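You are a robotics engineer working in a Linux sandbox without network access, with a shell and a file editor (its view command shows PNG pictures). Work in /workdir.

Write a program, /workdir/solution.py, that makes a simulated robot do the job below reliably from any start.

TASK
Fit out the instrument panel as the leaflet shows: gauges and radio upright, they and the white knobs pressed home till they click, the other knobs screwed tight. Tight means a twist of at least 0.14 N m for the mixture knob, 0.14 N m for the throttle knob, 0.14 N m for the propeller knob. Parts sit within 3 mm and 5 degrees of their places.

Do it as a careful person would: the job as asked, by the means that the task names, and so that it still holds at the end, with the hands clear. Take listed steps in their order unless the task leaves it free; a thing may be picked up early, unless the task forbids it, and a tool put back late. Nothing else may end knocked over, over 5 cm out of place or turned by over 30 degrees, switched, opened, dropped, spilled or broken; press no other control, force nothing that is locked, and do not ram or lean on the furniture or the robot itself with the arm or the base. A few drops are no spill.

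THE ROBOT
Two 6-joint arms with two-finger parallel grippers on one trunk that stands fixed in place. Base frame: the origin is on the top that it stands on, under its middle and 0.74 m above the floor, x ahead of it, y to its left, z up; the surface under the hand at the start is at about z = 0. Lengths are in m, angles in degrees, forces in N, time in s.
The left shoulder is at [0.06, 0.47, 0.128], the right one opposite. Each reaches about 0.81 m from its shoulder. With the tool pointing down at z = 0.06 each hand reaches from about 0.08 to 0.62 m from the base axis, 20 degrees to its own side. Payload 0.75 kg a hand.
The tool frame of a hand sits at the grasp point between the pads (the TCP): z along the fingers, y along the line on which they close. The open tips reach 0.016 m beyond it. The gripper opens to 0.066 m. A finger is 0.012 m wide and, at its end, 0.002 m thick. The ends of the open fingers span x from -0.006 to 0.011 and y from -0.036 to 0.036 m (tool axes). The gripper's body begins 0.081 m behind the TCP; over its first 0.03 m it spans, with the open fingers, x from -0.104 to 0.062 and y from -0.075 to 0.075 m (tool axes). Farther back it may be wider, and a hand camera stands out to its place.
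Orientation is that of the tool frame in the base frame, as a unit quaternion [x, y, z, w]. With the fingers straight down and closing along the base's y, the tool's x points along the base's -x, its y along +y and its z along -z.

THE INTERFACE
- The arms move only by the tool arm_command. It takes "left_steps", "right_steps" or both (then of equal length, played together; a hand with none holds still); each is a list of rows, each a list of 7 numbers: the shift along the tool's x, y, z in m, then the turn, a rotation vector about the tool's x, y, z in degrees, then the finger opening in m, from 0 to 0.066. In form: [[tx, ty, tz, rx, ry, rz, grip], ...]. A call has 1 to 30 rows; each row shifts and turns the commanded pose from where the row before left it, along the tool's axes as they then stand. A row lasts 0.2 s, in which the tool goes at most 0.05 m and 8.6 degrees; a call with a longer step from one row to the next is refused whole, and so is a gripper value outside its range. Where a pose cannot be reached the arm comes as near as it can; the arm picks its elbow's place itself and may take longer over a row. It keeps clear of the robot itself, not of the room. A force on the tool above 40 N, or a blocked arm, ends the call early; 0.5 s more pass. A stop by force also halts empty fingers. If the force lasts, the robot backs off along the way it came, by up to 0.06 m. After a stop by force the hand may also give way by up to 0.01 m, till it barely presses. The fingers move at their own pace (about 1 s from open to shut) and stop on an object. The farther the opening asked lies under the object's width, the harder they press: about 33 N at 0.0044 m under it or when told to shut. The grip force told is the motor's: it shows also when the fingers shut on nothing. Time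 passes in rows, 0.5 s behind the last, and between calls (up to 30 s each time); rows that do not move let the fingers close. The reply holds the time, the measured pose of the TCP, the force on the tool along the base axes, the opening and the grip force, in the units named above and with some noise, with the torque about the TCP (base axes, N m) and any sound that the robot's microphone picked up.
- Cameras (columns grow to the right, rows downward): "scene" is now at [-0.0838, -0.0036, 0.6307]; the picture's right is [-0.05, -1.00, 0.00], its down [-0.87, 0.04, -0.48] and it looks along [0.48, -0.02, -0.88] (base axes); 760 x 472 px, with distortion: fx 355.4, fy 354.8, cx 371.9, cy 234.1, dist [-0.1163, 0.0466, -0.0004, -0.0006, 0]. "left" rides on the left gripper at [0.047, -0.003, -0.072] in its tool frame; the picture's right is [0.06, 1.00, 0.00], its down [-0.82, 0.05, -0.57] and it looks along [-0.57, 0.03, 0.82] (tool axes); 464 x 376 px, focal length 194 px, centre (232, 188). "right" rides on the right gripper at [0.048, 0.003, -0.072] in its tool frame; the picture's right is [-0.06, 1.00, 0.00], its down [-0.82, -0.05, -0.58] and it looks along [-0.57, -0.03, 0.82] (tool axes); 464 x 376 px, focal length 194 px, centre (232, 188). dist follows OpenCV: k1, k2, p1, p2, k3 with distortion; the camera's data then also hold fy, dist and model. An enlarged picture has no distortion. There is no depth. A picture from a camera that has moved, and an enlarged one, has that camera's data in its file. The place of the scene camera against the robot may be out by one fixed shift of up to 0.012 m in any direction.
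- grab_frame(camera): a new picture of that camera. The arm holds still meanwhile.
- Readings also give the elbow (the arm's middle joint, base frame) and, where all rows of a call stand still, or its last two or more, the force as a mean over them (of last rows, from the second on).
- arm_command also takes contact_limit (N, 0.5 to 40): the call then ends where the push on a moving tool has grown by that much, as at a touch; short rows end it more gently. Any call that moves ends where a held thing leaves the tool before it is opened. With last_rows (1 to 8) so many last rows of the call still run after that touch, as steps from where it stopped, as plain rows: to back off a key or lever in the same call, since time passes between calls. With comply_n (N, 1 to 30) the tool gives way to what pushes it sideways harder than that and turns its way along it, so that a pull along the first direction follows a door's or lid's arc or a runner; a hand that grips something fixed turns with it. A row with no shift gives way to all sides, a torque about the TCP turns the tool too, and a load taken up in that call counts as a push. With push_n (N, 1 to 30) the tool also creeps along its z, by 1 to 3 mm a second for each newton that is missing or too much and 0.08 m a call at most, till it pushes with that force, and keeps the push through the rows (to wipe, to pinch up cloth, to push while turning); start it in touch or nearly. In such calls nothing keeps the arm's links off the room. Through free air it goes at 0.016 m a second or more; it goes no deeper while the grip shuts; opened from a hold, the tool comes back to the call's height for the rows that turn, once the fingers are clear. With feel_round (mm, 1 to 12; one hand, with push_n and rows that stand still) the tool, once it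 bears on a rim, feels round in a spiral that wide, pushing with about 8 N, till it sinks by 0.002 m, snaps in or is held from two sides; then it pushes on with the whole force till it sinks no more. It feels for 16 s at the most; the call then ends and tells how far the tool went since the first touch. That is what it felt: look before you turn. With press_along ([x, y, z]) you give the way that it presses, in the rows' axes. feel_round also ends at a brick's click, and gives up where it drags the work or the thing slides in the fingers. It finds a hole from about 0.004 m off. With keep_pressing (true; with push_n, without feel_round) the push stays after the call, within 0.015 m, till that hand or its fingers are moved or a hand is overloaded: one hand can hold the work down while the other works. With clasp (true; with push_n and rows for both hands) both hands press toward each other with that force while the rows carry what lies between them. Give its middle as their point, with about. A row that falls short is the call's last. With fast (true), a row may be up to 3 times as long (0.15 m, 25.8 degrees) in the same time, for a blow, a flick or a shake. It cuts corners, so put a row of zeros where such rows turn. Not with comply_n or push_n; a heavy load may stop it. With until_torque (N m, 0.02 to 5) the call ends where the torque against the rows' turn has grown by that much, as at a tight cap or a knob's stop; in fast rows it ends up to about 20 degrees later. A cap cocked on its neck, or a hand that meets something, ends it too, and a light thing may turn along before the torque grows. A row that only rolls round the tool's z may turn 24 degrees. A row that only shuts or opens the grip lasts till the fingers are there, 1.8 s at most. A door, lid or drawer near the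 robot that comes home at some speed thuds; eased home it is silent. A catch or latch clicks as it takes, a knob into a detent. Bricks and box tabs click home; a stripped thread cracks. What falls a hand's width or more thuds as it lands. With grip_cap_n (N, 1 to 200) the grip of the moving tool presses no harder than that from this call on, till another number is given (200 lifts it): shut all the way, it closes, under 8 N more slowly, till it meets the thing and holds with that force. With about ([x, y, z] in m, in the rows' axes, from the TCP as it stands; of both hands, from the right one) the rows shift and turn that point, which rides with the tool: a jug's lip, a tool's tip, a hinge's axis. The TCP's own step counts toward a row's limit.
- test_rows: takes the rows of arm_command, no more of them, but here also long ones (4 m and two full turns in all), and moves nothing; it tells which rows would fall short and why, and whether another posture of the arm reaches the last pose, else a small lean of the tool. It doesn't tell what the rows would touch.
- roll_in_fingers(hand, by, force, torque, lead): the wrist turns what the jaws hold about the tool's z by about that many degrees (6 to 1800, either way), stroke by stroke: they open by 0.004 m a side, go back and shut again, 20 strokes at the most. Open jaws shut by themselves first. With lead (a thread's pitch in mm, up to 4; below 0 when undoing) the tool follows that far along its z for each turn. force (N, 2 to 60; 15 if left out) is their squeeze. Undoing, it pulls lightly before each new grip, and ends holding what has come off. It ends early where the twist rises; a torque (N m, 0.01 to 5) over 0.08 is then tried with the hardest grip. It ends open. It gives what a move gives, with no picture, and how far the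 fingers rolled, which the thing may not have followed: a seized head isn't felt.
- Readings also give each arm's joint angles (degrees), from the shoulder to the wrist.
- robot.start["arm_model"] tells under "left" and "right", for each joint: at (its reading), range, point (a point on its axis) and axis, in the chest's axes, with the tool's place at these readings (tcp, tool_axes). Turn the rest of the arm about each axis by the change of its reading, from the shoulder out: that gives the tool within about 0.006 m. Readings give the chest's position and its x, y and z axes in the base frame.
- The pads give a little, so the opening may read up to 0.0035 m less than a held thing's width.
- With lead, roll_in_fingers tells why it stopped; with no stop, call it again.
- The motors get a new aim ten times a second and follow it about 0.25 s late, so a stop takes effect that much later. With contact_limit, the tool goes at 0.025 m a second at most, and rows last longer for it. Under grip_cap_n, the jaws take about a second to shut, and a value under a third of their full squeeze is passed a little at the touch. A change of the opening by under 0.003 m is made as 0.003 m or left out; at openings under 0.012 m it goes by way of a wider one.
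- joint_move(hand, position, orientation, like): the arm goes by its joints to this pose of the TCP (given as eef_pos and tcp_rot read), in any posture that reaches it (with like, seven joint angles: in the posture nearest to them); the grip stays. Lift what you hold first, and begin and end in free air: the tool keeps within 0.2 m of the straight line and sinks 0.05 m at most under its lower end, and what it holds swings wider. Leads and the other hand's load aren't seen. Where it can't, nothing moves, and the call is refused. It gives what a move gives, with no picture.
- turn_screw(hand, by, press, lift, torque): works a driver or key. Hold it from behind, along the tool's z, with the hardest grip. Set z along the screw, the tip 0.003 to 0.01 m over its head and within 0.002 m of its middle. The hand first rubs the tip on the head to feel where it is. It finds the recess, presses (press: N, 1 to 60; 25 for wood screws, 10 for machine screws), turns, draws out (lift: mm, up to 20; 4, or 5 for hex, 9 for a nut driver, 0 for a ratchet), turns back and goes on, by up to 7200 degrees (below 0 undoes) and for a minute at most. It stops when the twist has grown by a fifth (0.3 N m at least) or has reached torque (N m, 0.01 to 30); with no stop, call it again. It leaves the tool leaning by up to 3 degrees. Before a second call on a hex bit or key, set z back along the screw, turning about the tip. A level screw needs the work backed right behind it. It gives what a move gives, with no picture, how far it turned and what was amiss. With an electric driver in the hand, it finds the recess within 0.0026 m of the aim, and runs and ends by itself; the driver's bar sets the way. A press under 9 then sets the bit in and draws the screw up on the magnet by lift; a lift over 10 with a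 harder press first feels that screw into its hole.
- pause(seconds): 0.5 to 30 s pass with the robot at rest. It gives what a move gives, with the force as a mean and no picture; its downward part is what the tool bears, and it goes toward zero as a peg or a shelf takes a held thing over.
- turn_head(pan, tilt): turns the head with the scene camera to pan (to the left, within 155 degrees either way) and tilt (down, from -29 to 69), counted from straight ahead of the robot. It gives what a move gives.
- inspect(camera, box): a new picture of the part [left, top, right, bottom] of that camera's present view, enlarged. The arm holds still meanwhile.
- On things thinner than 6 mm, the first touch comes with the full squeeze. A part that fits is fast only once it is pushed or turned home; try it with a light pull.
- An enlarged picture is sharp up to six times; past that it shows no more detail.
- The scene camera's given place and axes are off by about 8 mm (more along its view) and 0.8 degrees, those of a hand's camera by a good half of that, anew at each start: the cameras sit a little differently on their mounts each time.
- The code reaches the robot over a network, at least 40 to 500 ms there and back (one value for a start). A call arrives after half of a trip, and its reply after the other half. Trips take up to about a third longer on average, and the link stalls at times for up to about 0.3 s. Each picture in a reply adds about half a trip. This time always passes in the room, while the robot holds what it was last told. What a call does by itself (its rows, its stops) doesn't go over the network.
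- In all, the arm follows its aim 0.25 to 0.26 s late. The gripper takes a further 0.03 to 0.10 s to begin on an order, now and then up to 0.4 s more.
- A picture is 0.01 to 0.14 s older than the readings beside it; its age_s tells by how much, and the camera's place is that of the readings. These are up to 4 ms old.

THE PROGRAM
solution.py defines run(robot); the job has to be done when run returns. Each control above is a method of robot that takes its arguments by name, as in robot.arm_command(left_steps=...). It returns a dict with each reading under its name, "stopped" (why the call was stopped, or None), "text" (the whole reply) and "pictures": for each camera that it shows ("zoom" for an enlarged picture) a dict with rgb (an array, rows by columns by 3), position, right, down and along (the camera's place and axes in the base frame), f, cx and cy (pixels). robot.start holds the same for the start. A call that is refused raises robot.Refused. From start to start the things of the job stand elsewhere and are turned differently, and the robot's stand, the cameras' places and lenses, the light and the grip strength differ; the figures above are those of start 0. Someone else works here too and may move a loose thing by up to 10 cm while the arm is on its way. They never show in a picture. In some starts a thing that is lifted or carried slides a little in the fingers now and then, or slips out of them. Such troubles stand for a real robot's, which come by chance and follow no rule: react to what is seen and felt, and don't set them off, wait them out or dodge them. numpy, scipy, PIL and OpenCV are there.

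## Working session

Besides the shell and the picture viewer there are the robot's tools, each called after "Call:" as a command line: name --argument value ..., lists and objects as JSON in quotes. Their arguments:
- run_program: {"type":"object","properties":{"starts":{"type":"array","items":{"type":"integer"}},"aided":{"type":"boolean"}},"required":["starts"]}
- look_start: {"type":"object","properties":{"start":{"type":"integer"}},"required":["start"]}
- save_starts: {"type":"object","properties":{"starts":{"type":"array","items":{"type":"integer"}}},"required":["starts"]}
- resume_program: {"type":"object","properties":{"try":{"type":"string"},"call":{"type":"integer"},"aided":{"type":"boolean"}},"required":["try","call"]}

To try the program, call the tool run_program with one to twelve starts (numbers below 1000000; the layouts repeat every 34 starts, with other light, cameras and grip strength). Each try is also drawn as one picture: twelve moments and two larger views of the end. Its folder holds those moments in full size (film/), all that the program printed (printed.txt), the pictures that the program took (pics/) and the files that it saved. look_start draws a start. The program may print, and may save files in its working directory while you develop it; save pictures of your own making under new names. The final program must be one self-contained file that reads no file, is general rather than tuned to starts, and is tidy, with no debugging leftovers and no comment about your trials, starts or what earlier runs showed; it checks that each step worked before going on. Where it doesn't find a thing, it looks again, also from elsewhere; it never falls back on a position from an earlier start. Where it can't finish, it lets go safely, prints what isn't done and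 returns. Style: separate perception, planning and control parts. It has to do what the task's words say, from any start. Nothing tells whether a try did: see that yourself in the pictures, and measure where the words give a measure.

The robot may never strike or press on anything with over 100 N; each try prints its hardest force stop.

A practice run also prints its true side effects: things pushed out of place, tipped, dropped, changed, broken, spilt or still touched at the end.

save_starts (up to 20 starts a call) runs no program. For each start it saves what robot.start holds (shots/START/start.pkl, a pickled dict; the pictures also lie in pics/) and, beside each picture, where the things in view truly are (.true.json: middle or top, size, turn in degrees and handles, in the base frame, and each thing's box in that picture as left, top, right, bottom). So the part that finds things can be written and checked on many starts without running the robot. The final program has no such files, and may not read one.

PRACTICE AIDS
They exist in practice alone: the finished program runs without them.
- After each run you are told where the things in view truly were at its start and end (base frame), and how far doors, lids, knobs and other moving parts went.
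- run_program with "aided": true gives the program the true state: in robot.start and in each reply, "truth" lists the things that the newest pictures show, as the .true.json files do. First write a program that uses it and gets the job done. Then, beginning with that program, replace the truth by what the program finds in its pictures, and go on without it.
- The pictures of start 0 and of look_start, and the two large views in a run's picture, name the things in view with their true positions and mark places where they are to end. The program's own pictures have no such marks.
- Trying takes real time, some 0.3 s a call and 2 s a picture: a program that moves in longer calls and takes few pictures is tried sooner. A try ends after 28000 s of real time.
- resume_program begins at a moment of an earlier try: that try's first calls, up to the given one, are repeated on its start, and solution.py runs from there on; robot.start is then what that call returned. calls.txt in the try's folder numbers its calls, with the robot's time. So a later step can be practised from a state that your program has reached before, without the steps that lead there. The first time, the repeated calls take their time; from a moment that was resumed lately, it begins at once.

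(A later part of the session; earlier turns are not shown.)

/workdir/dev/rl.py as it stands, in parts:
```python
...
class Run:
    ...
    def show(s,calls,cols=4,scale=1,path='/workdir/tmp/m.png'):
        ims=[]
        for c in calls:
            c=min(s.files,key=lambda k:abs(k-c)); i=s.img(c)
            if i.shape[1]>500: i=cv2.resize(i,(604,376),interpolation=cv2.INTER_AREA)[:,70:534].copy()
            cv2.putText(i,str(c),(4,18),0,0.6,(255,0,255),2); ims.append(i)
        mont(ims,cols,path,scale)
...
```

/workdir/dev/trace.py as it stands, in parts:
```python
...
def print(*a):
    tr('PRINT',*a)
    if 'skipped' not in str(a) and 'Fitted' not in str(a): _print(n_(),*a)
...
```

```bash
cd /workdir/dev; cat t_slip.py; python3 t_slip.py 02 2>&1 | grep -v 027_ | tail -30; cat drop.py; cat trace.py; cat build.py
```

```text
import pickle,glob,sys,numpy as np
for d in sorted(sum((glob.glob(f'/workdir/runs/{a}*') for a in sys.argv[1:]),[])):
    try: L=pickle.load(open(d+'/log.pkl','rb')); tr=open(d+'/trace.txt').read().split('\n')
    except: continue
    for c,(n,k,r) in enumerate(L):
        s=str(r.get('stopped'))
        if 'left the' in s or 'lost' in s or 'no longer' in s or 'slip' in s or 'leaves' in s or 'thud' in str(r.get('heard')):
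            h='left' if 'left_steps' in k else 'right'
            leg=[l for l in tr if 'LEG' in l and int(l.split()[0])<=c][-1].split()[2]
            prev=[L[j][2] for j in range(c) if L[j][2].get(h+'_eef_pos')][-1]
            T=[(t['centre'],t.get('tilt')) for j in range(c+1,min(c+25,len(L))) for t in (L[j][2].get('truth') or []) if t['name'].startswith(leg if leg not in('volume','tuning') else 'radio k')][:1]
            print(d.split('/')[-1],c,leg,'from z %.3f'%prev[h+'_eef_pos'][2],'at',r.get(h+'_eef_pos'),r.get('heard'),s[8:60],T)
021_start3 228 heading from z 0.107 at [0.1407, 0.1816, 0.1137] None in row 1 (left hand): the held thing left the tool;  [([0.152, 0.19, 0.021], 0)]
023_start26 49 airspeed from z 0.100 at [0.1547, 0.1945, 0.103] None in row 1 (left hand): the held thing left the tool;  [([0.146, 0.19, 0.017], 0)]
023_start3 432 radio from z 0.103 at [0.3586, -0.4678, 0.1785] thud in row 15 (right hand): the held thing left the tool [([0.306, -0.498, 0.023], 0)]
023_start3 771 throttle from z 0.105 at [0.3607, -0.2897, 0.1044] None in row 7 (right hand): the held thing left the tool; [([0.364, -0.272, 0.084], 0)]
023_start5 46 airspeed from z 0.043 at [0.4594, 0.0198, 0.1027] None in row 4 (left hand): the held thing left the tool;  [([0.452, 0.022, 0.017], 0)]
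023_start5 92 airspeed from z 0.043 at [0.4871, 0.0002, 0.1054] None in row 4 (left hand): the held thing left the tool;  [([0.488, 0.022, 0.017], 0)]
023_start5 624 throttle from z 0.112 at [0.3633, -0.0754, 0.1158] None in row 14 (right hand): the held thing left the tool [([0.364, -0.072, 0.086], 0)]
023_start9 108 altitude from z 0.109 at [0.4725, -0.0457, 0.1119] None in row 1 (right hand): the held thing left the tool; [([0.475, -0.052, 0.02], 0)]
024_start26 172 radio from z 0.088 at [0.3757, -0.4805, 0.0921] None in row 1 (right hand): the held thing left the tool; [([0.335, -0.477, 0.023], 0)]
024_start26 202 radio from z 0.107 at [0.3698, -0.3927, 0.1854] thud in row 9 (right hand): the held thing left the tool; [([0.387, -0.411, 0.016], 80)]
024_start26 337 radio from z 0.101 at [0.2168, -0.0066, 0.1216] None in row 27 (left hand): the held thing left the tool; [([0.196, -0.007, 0.069], 64)]
026_start13 174 heading from z 0.113 at [0.3441, 0.3689, 0.1497] thud in row 13 (left hand): the held thing left the tool; [([0.333, 0.388, 0.021], 0)]
026_start15 82 horizon from z 0.113 at [0.3421, 0.089, 0.1326] None in row 10 (left hand): the held thing left the tool; [([0.308, 0.116, 0.075], 0)]
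Traceback (most recent call last):
  File "/workdir/dev/t_slip.py", line 9, in <module>
    leg=[l for l in tr if 'LEG' in l and int(l.split()[0])<=c][-1].split()[2]
        ~~~~~~~~~~~~~~~~~~~~~~~~~~~~~~~~~~~~~~~~~~~~~~~~~~~~~~^^^^
IndexError: list index out of range
# drop experiment
def work(job):
    job.prepare(); rng=np.random.default_rng(int(job.bench.panel.frame[1,3]*1e5)%1000); B=job.bench; DR=[]; gone=set()
    for rnd in range(3):
        for part in B.parts[:7] if rnd<2 else B.parts[7:]:
            if part.name in gone: continue
            try:
                if part.frame is None: job.scout.survey()
                if part.frame is None: job.scout.search_panel(part)
                if part.frame is None or B.seats(part): gone.add(part.name); continue
                leg=job.planner.next_leg(part)
                if leg is None: tr('no leg'); continue
                c=Carry(part,leg,job.scout,job.planner); tr('DROP',part.name); c.pick_up(); arm=c.arm
                goal=arm.calibration.lifted(c.tool_for(leg.end),part.entry+0.02 if leg.ends_home else 0.05)
                path=route(arm,arm.calibration.joints(goal),arm.grip,B.obstacles(part)+[Bench.CLUTTER],part.corners(c.held))
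                k=int(rng.integers(len(path)*2//5,len(path)+1)); path=path[:min(k+2,29)]; k=min(k,len(path))
                cmd=arm.command
                def command(rows,**o):
                    for r in rows[max(0,len(rows)-(len(path)-k)-2):]: r[6]=leg.grasp.opening
                    return cmd(rows,**o)
                arm.command=command; arm.follow(path,0); del arm.command; arm.grip=leg.grasp.opening
                site=arm.tool[:3,3].copy(); arm.set_grip(0.066); arm.rise(0.06); arm.reset_aim(); n0=n_()
                target=site*(1,1,0)+0.04*Z
                for i,(a,tool) in enumerate(views_of(job.arms,target,B.obstacles()+[post(0.1,0,0.1,*site[:2])])):
                    a.grip=0.066; job.scout.bring(a,tool); a.look(post(0.1,0,0.08,*site[:2]).corners())
                    T=[t for t in LOG[0].items[-1][2].get('truth') or [] if t['name'].split()[-1][:4]==part.name.split()[-1][:4].replace('radi','modu') and (t['name'].split()[0]==part.name.split()[0] or 'radio k' in t['name'] and isinstance(part,PushKnob))]
                    T=min(T,key=lambda t:np.linalg.norm(np.subtract(t['centre'],site)[:2]),default=None)
                    if i==0: _print(n_(),part.name,'from',site.round(3),'->',T and (T['centre'],T['yaw'],T['tilt']))
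                    if T and T['tilt']<3: break
                LOG[0].save()
            except Trouble as t: _print(n_(),part.name,'trouble',t); gone.add(part.name); a=job.arms; [x.set_grip(0.066) for x in a]; [x.rise(0.06) for x in a if x.tool[2,3]<0.2]; [x.reset_aim() for x in a]
    job.scout.survey()
Job.work=work
# ---- dev layer: logging, tracing, part subsets, resume ----
import pickle, time, traceback, copyreg
np.set_printoptions(precision=4,suppress=True,linewidth=170)
ONLY=None; STATE=None; SIGHTS=[]; MOVES=[]; LOG=[]; TR=[]; STATES={}; BASE=[0]
class Log:
    def __init__(s,robot):
        s.r=robot; s.items=[('start',{},s.strip(robot.start))]; s.Refused=robot.Refused; s.start=robot.start; s.truth={}; s.keep(robot.start); s.time=0
    def keep(s,r):
        for t in r.get('truth',[]) or []: s.truth[t['name']]=t
        s.time=r.get('time',getattr(s,'time',0))
    def strip(s,r):
        d=dict(r); d['pictures']={c:{k:v for k,v in p.items() if k!='rgb'} for c,p in r.get('pictures',{}).items()}
        return d
    def __getattr__(s,name):
        f=getattr(s.r,name)
        def g(**kw):
            t=time.time()
            r=f(**kw); d=s.strip(r); d['real']=time.time()-t
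            s.items.append((name,kw,d)); s.keep(r)
            e=[l for l in r.get('text','').split('\n') if l.startswith(('heard','stopped')) and 'None' not in l] if name!='grab_frame' else []
            if r.get('heard') or r.get('stopped'): tr('      !',r.get('heard'),str(r.get('stopped')).split(';')[0].replace('(the readings are from after the stop)','')[:110])
            return r
        return g
    def save(s):
        for n,o in(('log',s.items),('sights',SIGHTS),('moves',MOVES),('states',STATES)): pickle.dump(o,open(n+'.pkl','wb'))
        open('trace.txt','w').write('\n'.join(TR)+'\n')
def n_(): return len(LOG[0].items)-1
def tr(*a): TR.append('%4d '%n_()+' '.join(str(x) for x in a))
def mm(T): v=six(T); return '['+' '.join('%.1f'%x for x in np.r_[v[:3]*1000,np.degrees(v[3:])])+']'
def at(T): return None if T is None else '(%.0f %.0f %.1f y%.0f l%.1f)'%(*(T[:3,3]*1000),yaw_of(T),lean_of(T))
def dw(a,b):
    d=a@inverse(b); return '['+' '.join('%.1f'%x for x in np.r_[(a-b)[:3,3]*1000,np.degrees(six(d)[3:])])+']'
def wrap(cls,name,before=None,after=None):
    f=getattr(cls,name)
    def g(self,*a,**k):
        if before: before(self,*a,**k)
        r=f(self,*a,**k)
        if after: after(self,r,*a,**k)
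        return r
    setattr(cls,name,g)
wrap(Arm,'look',after=lambda s,r,*a,**k: SIGHTS.append(dict(call=n_(),hand=s.hand,frame=r.frame,tool=s.tool,q=s.q,opening=s.opening)))
wrap(Head,'look',after=lambda s,r,*a,**k: SIGHTS.append(dict(call=n_(),frame=r.frame)))
wrap(Arm,'send',after=lambda s,r,aims,**o: MOVES.append(dict(call=n_(),hand=s.hand,aim=aims[-1],q=s.q,tool=s.tool,way=s.way.copy(),ok=r,opt=o,n=len(aims))))
def force(arm): return np.round(LOG[0].items[-1][2].get(arm.hand+'_wrist_force',[0]),0)
wrap(Arm,'settle',after=lambda s,r,goal,*a,**k: tr('      settle',dw(s.tool,goal)))
wrap(Arm,'nudge',after=lambda s,r,goal,*a,**k: NUDGE and tr('       nudge',dw(s.tool,goal),force(s)))
NUDGE=False
wrap(Arm,'travel',after=lambda s,r,goal,*a,**k: tr('      travel',s.hand,at(goal@FINGERS_DOWN),dw(s.tool,goal)))
wrap(Arm,'press',after=lambda s,r,q,f: tr('      press',f,force(s),at(s.tool@FINGERS_DOWN)))
wrap(Arm,'feel_round',after=lambda s,r: tr('      felt',LOG[0].items[-1][2].get('the %s tool went since the first touch'%s.hand)))
wrap(Arm,'set_grip',after=lambda s,r,o,**k: tr('      grip',round(o,4),'->',s.opening))
wrap(Arm,'twist',after=lambda s,r,a,*b,**k: tr('      twist',round(a),'->',round(s.twist_angle,1),k,at(s.tool@FINGERS_DOWN)))
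def _m(s,r,sights,frame,reach,spread):
    if len(TR) and DEPTH[0]==0: tr('      measure',s.name,'%.1f/%.1f'%(r.agreeing,r.in_view),at(r.frame),'moved',dw(r.frame,frame)); SIGHTS[-1].setdefault('fits',[]).append((s.name,frame,r.frame))
DEPTH=[0]; FITS=[]
wrap(Part,'measure',after=lambda s,r,*a: FITS.append(r))
_cm=Handling.measure
def cm(s,frames,reach,spread):
    FITS.clear()
    try: return _cm(s,frames,reach,spread)
    finally:
        if FITS: _m(s.part,max(FITS,key=lambda f:f.merit(frames[0])),None,frames[0],reach,spread)
Handling.measure=cm
_fp=find_part
def find_part(part,*a):
    DEPTH[0]+=1
    try: r=_fp(part,*a)
    finally: DEPTH[0]-=1
    T=[t for t in (LOG[0].items[-1][2].get('truth') or [])+list(LOG[0].truth.values()) if t['name'].split()[0]==part.name.split()[0] and 'radio knob'!=t['name']]
    tr('    found',part.name,at(r),'truth',(T[0]['centre'],T[0]['yaw']) if T else ''); SIGHTS[-1].setdefault('fits',[]).append((part.name,r,r))
    return r
wrap(Scout,'panel_seen_by',after=lambda s,r,*a,**k: tr('      panel',dw(r,s.bench.panel.frame)))
wrap(Scout,'find_fixtures',after=lambda s,r: tr('panel',at(s.bench.panel.frame),'leaflet',at(s.bench.leaflet[1].frame)))
wrap(Scout,'calibrate',after=lambda s,r,a: tr('calibrated',a.hand,a.calibration.errors[:6].round(1),(a.calibration.errors[6:14]*1000).round(1),np.degrees(a.calibration.errors[14:]).round(1),'res %.1f'%(1000*max(np.linalg.norm(six(inverse(a.calibration.tool(q)@a.calibration.camera_on_tool()@v)@s.bench.panel.frame)[:3]) for q,v,w in a.calibration.panel_views))))
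wrap(Pressing,'run',before=lambda s: tr('    press_on_face'))
wrap(Handling,'check_seat',before=lambda s: tr('    check_seat'),after=lambda s,r: tr('      seat',dw(s.part.frame,s.bench.panel.frame@s.part.home)))
for _n in('survey','sweep','search_panel'): wrap(Scout,_n,before=lambda s,*a,_n=_n: tr('  '+_n))
wrap(Carry,'run',before=lambda s: tr('  LEG',s.part.name,s.arm.hand,'tilt',s.grasp.tilt,'w',s.grasp.width,'merit %.0f'%s.leg.merit,at(s.leg.start),'->',at(s.leg.end),'home' if s.leg.ends_home else ''))
for _n in [n for n,v in vars(Carry).items() if callable(v) and not n.startswith('_') and n not in('run','measure','regauge','check_grip','tool_for','has_clicked','lies_below','regrip','offer','stroke','spot','hover','sinks','dipped')]:
    wrap(Carry,_n,before=lambda s,*a,_n=_n,**k: tr('    '+_n))
wrap(Carry,'lies_below',after=lambda s,r,h,home: tr('      over home',dw(s.arm.tool@s.held,home)))
def state(job):
    A=[{k:v for k,v in vars(a).items() if k not in('robot','calibration','kinematics')} for a in job.arms]
    C=[{k:v for k,v in vars(a.calibration).items() if k!='kinematics'} for a in job.arms]
    st=dict(job.robot.start); st.pop('truth',None)
    st['pictures']={c:dict(p,rgb=None,shape=np.shape(p['rgb'])) for c,p in st['pictures'].items()}
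    return pickle.dumps(dict(arms=A,cal=C,start=st,panel=job.bench.panel.frame,leaflet=[vars(s) for s in job.bench.leaflet],parts=[(p.frame,p.fast) for p in job.bench.parts],head=job.scout.head.error))
_fit=Job.fit
def fit(self,part):
    if ONLY and part.name.split()[0] not in ONLY or self.is_done(part): return None if self.is_done(part) else 'skipped'
    STATES[n_()+BASE[0]]=state(self); tr('PART',part.name,'call',n_()+BASE[0],'t=%.0f'%LOG[0].time,'real %.0f'%(time.time()-T0)); r=_fit(self,part); LOG[0].save(); return r
Job.fit=fit
_print=print
def print(*a):
    tr('PRINT',*a)
    if 'skipped' not in str(a) and 'Fitted' not in str(a): _print(n_(),*a)
T0=time.time(); _run=run
def run(robot):
    R=Log(robot); LOG.append(R)
    if STATE:
        S=pickle.loads(base64.b64decode(STATE)); R.start=S['start']
        for p in R.start['pictures'].values(): p['rgb']=np.zeros(p['shape'],np.uint8)
        _fpan=find_panel; globals()['find_panel']=lambda s:S['panel']
        def prepare(job):
            globals()['find_panel']=_fpan
            for a,A,C in zip(job.arms,S['arms'],S['cal']):
                vars(a).update(A); vars(a.calibration).update(C); e=a.calibration.errors
                if len(e)==15: a.calibration.errors=np.r_[e[:9],0,0,e[9:]]
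            job.bench.leaflet=[Solid(**s) for s in S['leaflet']]; job.scout.head.error=S['head']
            for p,(f,k) in zip(job.bench.parts,S['parts']): p.frame,p.fast=f,k
        Job.prepare=prepare
    try: _run(R)
    finally: tr('END t=%.0f'%R.time,'real %.0f'%(time.time()-T0)); R.save()
# build.py            -> dev/lib.py only
# build.py final      -> solution.py = src
# build.py dev [only=a,b] [resume=RUN:CALL] [extra.py ...]
import sys,glob,os,pickle,base64
os.chdir('/workdir')
parts=[open(f).read().strip('\n') for f in sorted(glob.glob('src/*.py'))]
def join(ps): return '\n\n\n'.join(ps)+'\n'
open('dev/lib.py','w').write(join(parts))
if len(sys.argv)>1:
    for a in sys.argv[1:]:
        if a=='dev': parts.append(open('dev/trace.py').read())
        elif a.startswith('only='): parts.append('ONLY=%r'%a[5:].split(','))
        elif a.startswith('resume='):
            r,c=a[7:].split(':'); d=glob.glob(f'runs/{r}*')[0]; S=pickle.load(open(d+'/states.pkl','rb'))
            b=base64.b64encode(S[int(c)]).decode(); parts.append('BASE[0]=%s\nSTATE="""\n%s"""'%(c,'\n'.join(b[i:i+100] for i in range(0,len(b),100))))
        elif a!='final': parts.append(open('dev/'+a).read())
    open('solution.py','w').write(join(parts))
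```

```bash
cd /workdir/dev; cat rl.py tt.sh ed.py; cat t_plan.py; cat ../runs/027_start11/printed.txt | head -60
```

```text
# run loader: R=Run('010_start0'); R.pic(call) -> picture dict ; R.sight(call)
from common import load,mont,pickle,glob,os,sys
from lib import *
import __main__, lib
for _n in ("Solid","Fit","Grasp"): setattr(__main__,_n,getattr(lib,_n))
np.set_printoptions(precision=4,suppress=True,linewidth=180)
def mm(T): v=six(T); return np.r_[v[:3]*1000,np.degrees(v[3:])].round(2)
def ex(text): return [l for l in text.split('\n') if not l.startswith(('left_','right_','chest','head pan','left joints','right joints'))]
class Run:
    def __init__(s,name):
        s.dir=glob.glob(f'/workdir/runs/{name}*')[0]; s.L=pickle.load(open(s.dir+'/log.pkl','rb'))
        fs=[f[:-4] for f in sorted(glob.glob(s.dir+'/pics/*.png'),key=lambda f:int(os.path.basename(f).split('_')[0]))]
        calls=[i for i,(n,k,d) in enumerate(s.L) if i and d['pictures']]; fs=fs[len(fs)-len(calls):]
        s.files=dict(zip(calls,fs)); s.S={d['call']:d for d in pickle.load(open(s.dir+'/sights.pkl','rb'))}
    def pic(s,c): return load(s.files[c])
    def img(s,c): return cv2.imread(s.files[c]+'.png')
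    def sight(s,c,mask=True):
        d=s.S[c]; return Sight(s.pic(c),d['frame'],[placed(d['tool'],p) for p in Hand.fingers(d['opening'])] if mask and 'tool' in d else None)
    def show(s,calls,cols=4,scale=1,path='/workdir/tmp/m.png'):
        ims=[]
        for c in calls:
            c=min(s.files,key=lambda k:abs(k-c)); i=s.img(c)
            if i.shape[1]>500: i=cv2.resize(i,(604,376),interpolation=cv2.INTER_AREA)[:,70:534].copy()
            cv2.putText(i,str(c),(4,18),0,0.6,(255,0,255),2); ims.append(i)
        mont(ims,cols,path,scale)
def draw(sight,solids,crop=None,size=300,col=(0,255,0),img=None):
    im=np.ascontiguousarray(sight.rgb[...,::-1].astype(np.uint8)) if img is None else img
    im=(im*(0.7+0.3*sight.clear[...,None])).astype(np.uint8)
    px=sight.project(np.concatenate([s.corners() for s in solids]) if crop is None else crop); c=(px.min(0)+px.max(0))/2; r=(px.max(0)-px.min(0)).max()*0.7; k=size/2/r
    M=np.array([[k,0,size/2-k*c[0]],[0,k,size/2-k*c[1]]]); im=cv2.warpAffine(im,M,(size,size),flags=cv2.INTER_CUBIC)
    for s in solids:
        p=sight.project(s.corners())@M[:,:2].T+M[:,2]; cv2.polylines(im,[cv2.convexHull((p*16).astype(np.int32))],True,col,1,cv2.LINE_AA,4)
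    return im
if __name__=='__main__':
    R=Run(sys.argv[1]); a=sys.argv[2:]
    if len(a)==1 and '-' in a[0]: lo,hi=map(int,a[0].split('-')); calls=[c for c in R.files if lo<=c<=hi]
    else: calls=list(map(int,a))
    n=len(calls); R.show(calls,min(n,4 if n<=12 else 6),0.85 if n<=8 else 0.7 if n<=12 else 0.55)
#!/bin/bash
# tt.sh RUN FROM TO [grep -v pattern]
awk -v a=$2 -v b=$3 '$1+0>=a && $1+0<=b' /workdir/runs/$1*/trace.txt | grep -v -E "${4:-found|  panel|grip 0|carry_over|pick_up|let_go|line_up}" | cut -c1-${W:-130} | sed 's/  */ /g'
import os
os.chdir('/workdir')
def sub(f,a,b):
    f='src/'+f if not '/' in f else f
    s=open(f).read(); assert a in s,(f,a); open(f,'w').write(s.replace(a,b,1))
def cut(f,a,b,new):
    f='src/'+f if not '/' in f else f
    s=open(f).read(); i=s.index(a); j=s.index(b,i) if b else len(s); open(f,'w').write(s[:i]+new+s[j:])
from rl import *
import time,json
WORLDS=pickle.load(open('worlds.pkl','rb'))
class Rb: pass
def world(s):
    st=pickle.load(open(f'/workdir/shots/{s}/start.pkl','rb')); r=Rb(); r.start=st
    arms=[Arm(r,h) for h in('left','right')]; B=Bench([a.kinematics.shoulder for a in arms]); T={}
    B.panel.frame,T=WORLDS[s]; h=Head(None); h.whole=h.sight(st['pictures']['scene'])
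    lf=[t for t in T if t['name']=='leaflet']
    B.set_leaflet(upright((*lf[0]['centre'][:2],0),lf[0]['yaw']+90)@shift(-0.095) if lf else find_leaflet(h.whole)[1])
    W=[t for t in T if t['name']=='radio knob']
    for p in B.parts:
        t=W.pop() if isinstance(p,PushKnob) and W else ([t for t in T if t['name'].startswith(p.name) and 'radio knob'!=t['name']]+[None])[0]
        if t: p.frame=upright((*t['centre'][:2],0),t['yaw'] if len(p.SPINS)==1 else 0)@(shift(0,-0.012)@p.lying if p.name=='radio' else p.standing)
    return arms,B
if __name__=='__main__':
  for s in map(int,sys.argv[1:]):
    arms,B=world(s); pl=Planner(B,arms); out=[]; t0=time.time()
    for p in B.parts:
        o=p.name[:4]+':'
        for k in range(4):
            if p.frame is None: o+='?'; break
            leg=pl.next_leg(p)
            if leg is None: o+='NONE'; break
            o+='%s%d(%d)'%(leg.arm.hand[0],leg.grasp.tilt,leg.merit); p.frame=leg.end
            if leg.ends_home: break
        p.frame=B.panel.frame@p.home; p.fast=True; out.append(o)
    print(s,' '.join(out),round(time.time()-t0),flush=True)
54 airspeed gauge from [0.368 0.202 0.114] -> ([0.348, 0.307, 0.017], -113.0, 0)
72 horizon gauge from [0.305 0.097 0.137] -> ([0.218, 0.14, 0.077], -85.0, 82)
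101 altitude gauge from [0.381 0.052 0.13 ] -> ([0.46, 0.153, 0.02], -78.0, 0)
118 turn gauge from [0.286 0.179 0.13 ] -> ([0.374, 0.247, 0.025], -99.0, 79)
146 heading gauge from [0.286 0.126 0.125] -> ([0.238, 0.308, 0.021], 58.0, 0)
159 climb gauge trouble the fingers do not get round the climb gauge
181 radio from [ 0.473 -0.249  0.103] -> ([0.435, -0.27, 0.023], 4.0, 0)
208 airspeed gauge from [0.367 0.21  0.133] -> ([0.346, 0.307, 0.017], -112.0, 0)
234 altitude gauge from [0.385 0.055 0.131] -> ([0.456, 0.15, 0.02], -87.0, 0)
263 heading gauge from [0.283 0.101 0.123] -> ([0.294, 0.137, 0.073], -51.0, 0)
280 radio from [0.211 0.1   0.117] -> ([0.267, 0.025, 0.075], -88.0, 0)
298 volume knob from [0.258 0.009 0.129] -> ([0.197, -0.156, 0.007], 153.0, 0)
313 tuning knob from [0.21  0.062 0.12 ] -> ([0.19, 0.105, 0.013], -7.0, 90)
339 mixture knob from [ 0.225 -0.062  0.127] -> ([0.295, -0.188, 0.013], 31.0, 90)
367 propeller knob from [ 0.251 -0.08   0.129] -> ([0.153, -0.175, 0.01], 29.0, 0)
388 throttle knob from [ 0.398 -0.06   0.134] -> ([0.491, -0.079, 0.01], -163.0, 180)
```

```bash
cd /workdir/dev; cat ../runs/027_start2/printed.txt; python3 - <<'E'
from rl import *
for n in('027_start11','027_start2'):
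    R=Run(n); print(n,[c for c in R.files if 'hand' in R.S.get(c,{})][10:])
R=Run('027_start2'); R.show([c for c in R.files if 181<=c<=194 or 207<=c<=220 or 267<=c<=280][:15],5,0.6)
E
```

```text
52 airspeed gauge from [0.35  0.267 0.111] -> ([0.197, 0.386, 0.017], 114.0, 0)
68 horizon gauge from [0.398 0.303 0.132] -> ([0.423, 0.378, 0.023], -33.0, 0)
85 altitude gauge from [0.355 0.12  0.119] -> ([0.494, 0.205, 0.025], -62.0, 80)
101 turn gauge trouble the left hand has run into something
121 heading gauge from [0.302 0.277 0.135] -> ([0.289, 0.397, 0.021], -80.0, 0)
139 climb gauge from [0.321 0.206 0.118] -> ([0.358, 0.378, 0.015], -127.0, 0)
157 radio from [ 0.358 -0.222  0.104] -> ([0.346, -0.25, 0.023], 28.0, 0)
181 airspeed gauge from [0.297 0.302 0.134] -> ([0.329, 0.346, 0.033], 90.0, 147)
207 horizon gauge from [0.352 0.196 0.129] -> ([0.458, 0.246, 0.025], -36.0, 82)
241 heading gauge from [0.292 0.28  0.123] -> ([0.286, 0.4, 0.021], -74.0, 0)
245 climb gauge trouble the climb gauge is not where the hand expects it
267 radio from [0.195 0.184 0.106] -> ([0.212, 0.192, 0.063], -90.0, 14)
293 volume knob from [ 0.349 -0.116  0.073] -> ([0.447, -0.181, 0.007], 137.0, 0)
311 tuning knob from [ 0.24  -0.087  0.069] -> ([0.243, -0.14, 0.009], -75.0, 90)
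339 mixture knob from [0.249 0.01  0.132] -> ([0.309, -0.137, 0.01], -62.0, 180)
367 propeller knob from [0.282 0.032 0.125] -> ([0.268, 0.006, 0.062], 87.0, 0)
386 throttle knob from [ 0.167 -0.085  0.075] -> None
027_start11 [39, 41, 46, 48, 54, 56, 58, 63, 65, 72, 75, 77, 80, 83, 85, 87, 92, 94, 101, 104, 106, 110, 112, 118, 120, 122, 125, 128, 130, 132, 136, 138, 146, 150, 152, 167, 169, 173, 175, 181, 192, 194, 200, 202, 208, 220, 222, 225, 227, 234, 246, 248, 254, 256, 263, 265, 267, 272, 274, 280, 283, 285, 290, 292, 298, 300, 302, 305, 307, 313, 316, 318, 321, 323, 325, 327, 331, 333, 339, 341, 344, 347, 349, 351, 353, 359, 361, 367, 369, 371, 380, 382, 388, 390, 393, 396, 398]
027_start2 [39, 41, 44, 46, 52, 54, 56, 60, 62, 68, 70, 72, 77, 79, 85, 87, 89, 92, 95, 97, 99, 108, 110, 113, 115, 121, 123, 125, 131, 133, 139, 142, 144, 149, 151, 157, 168, 170, 173, 175, 181, 183, 185, 187, 189, 191, 193, 199, 201, 207, 209, 211, 213, 215, 227, 229, 233, 235, 241, 243, 245, 253, 255, 258, 260, 267, 269, 271, 274, 277, 280, 282, 285, 287, 293, 295, 297, 303, 305, 311, 313, 316, 319, 321, 323, 325, 331, 333, 339, 341, 344, 347, 349, 352, 354, 358, 360, 367, 370, 372, 378, 380, 386, 388, 391, 394, 396]
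```

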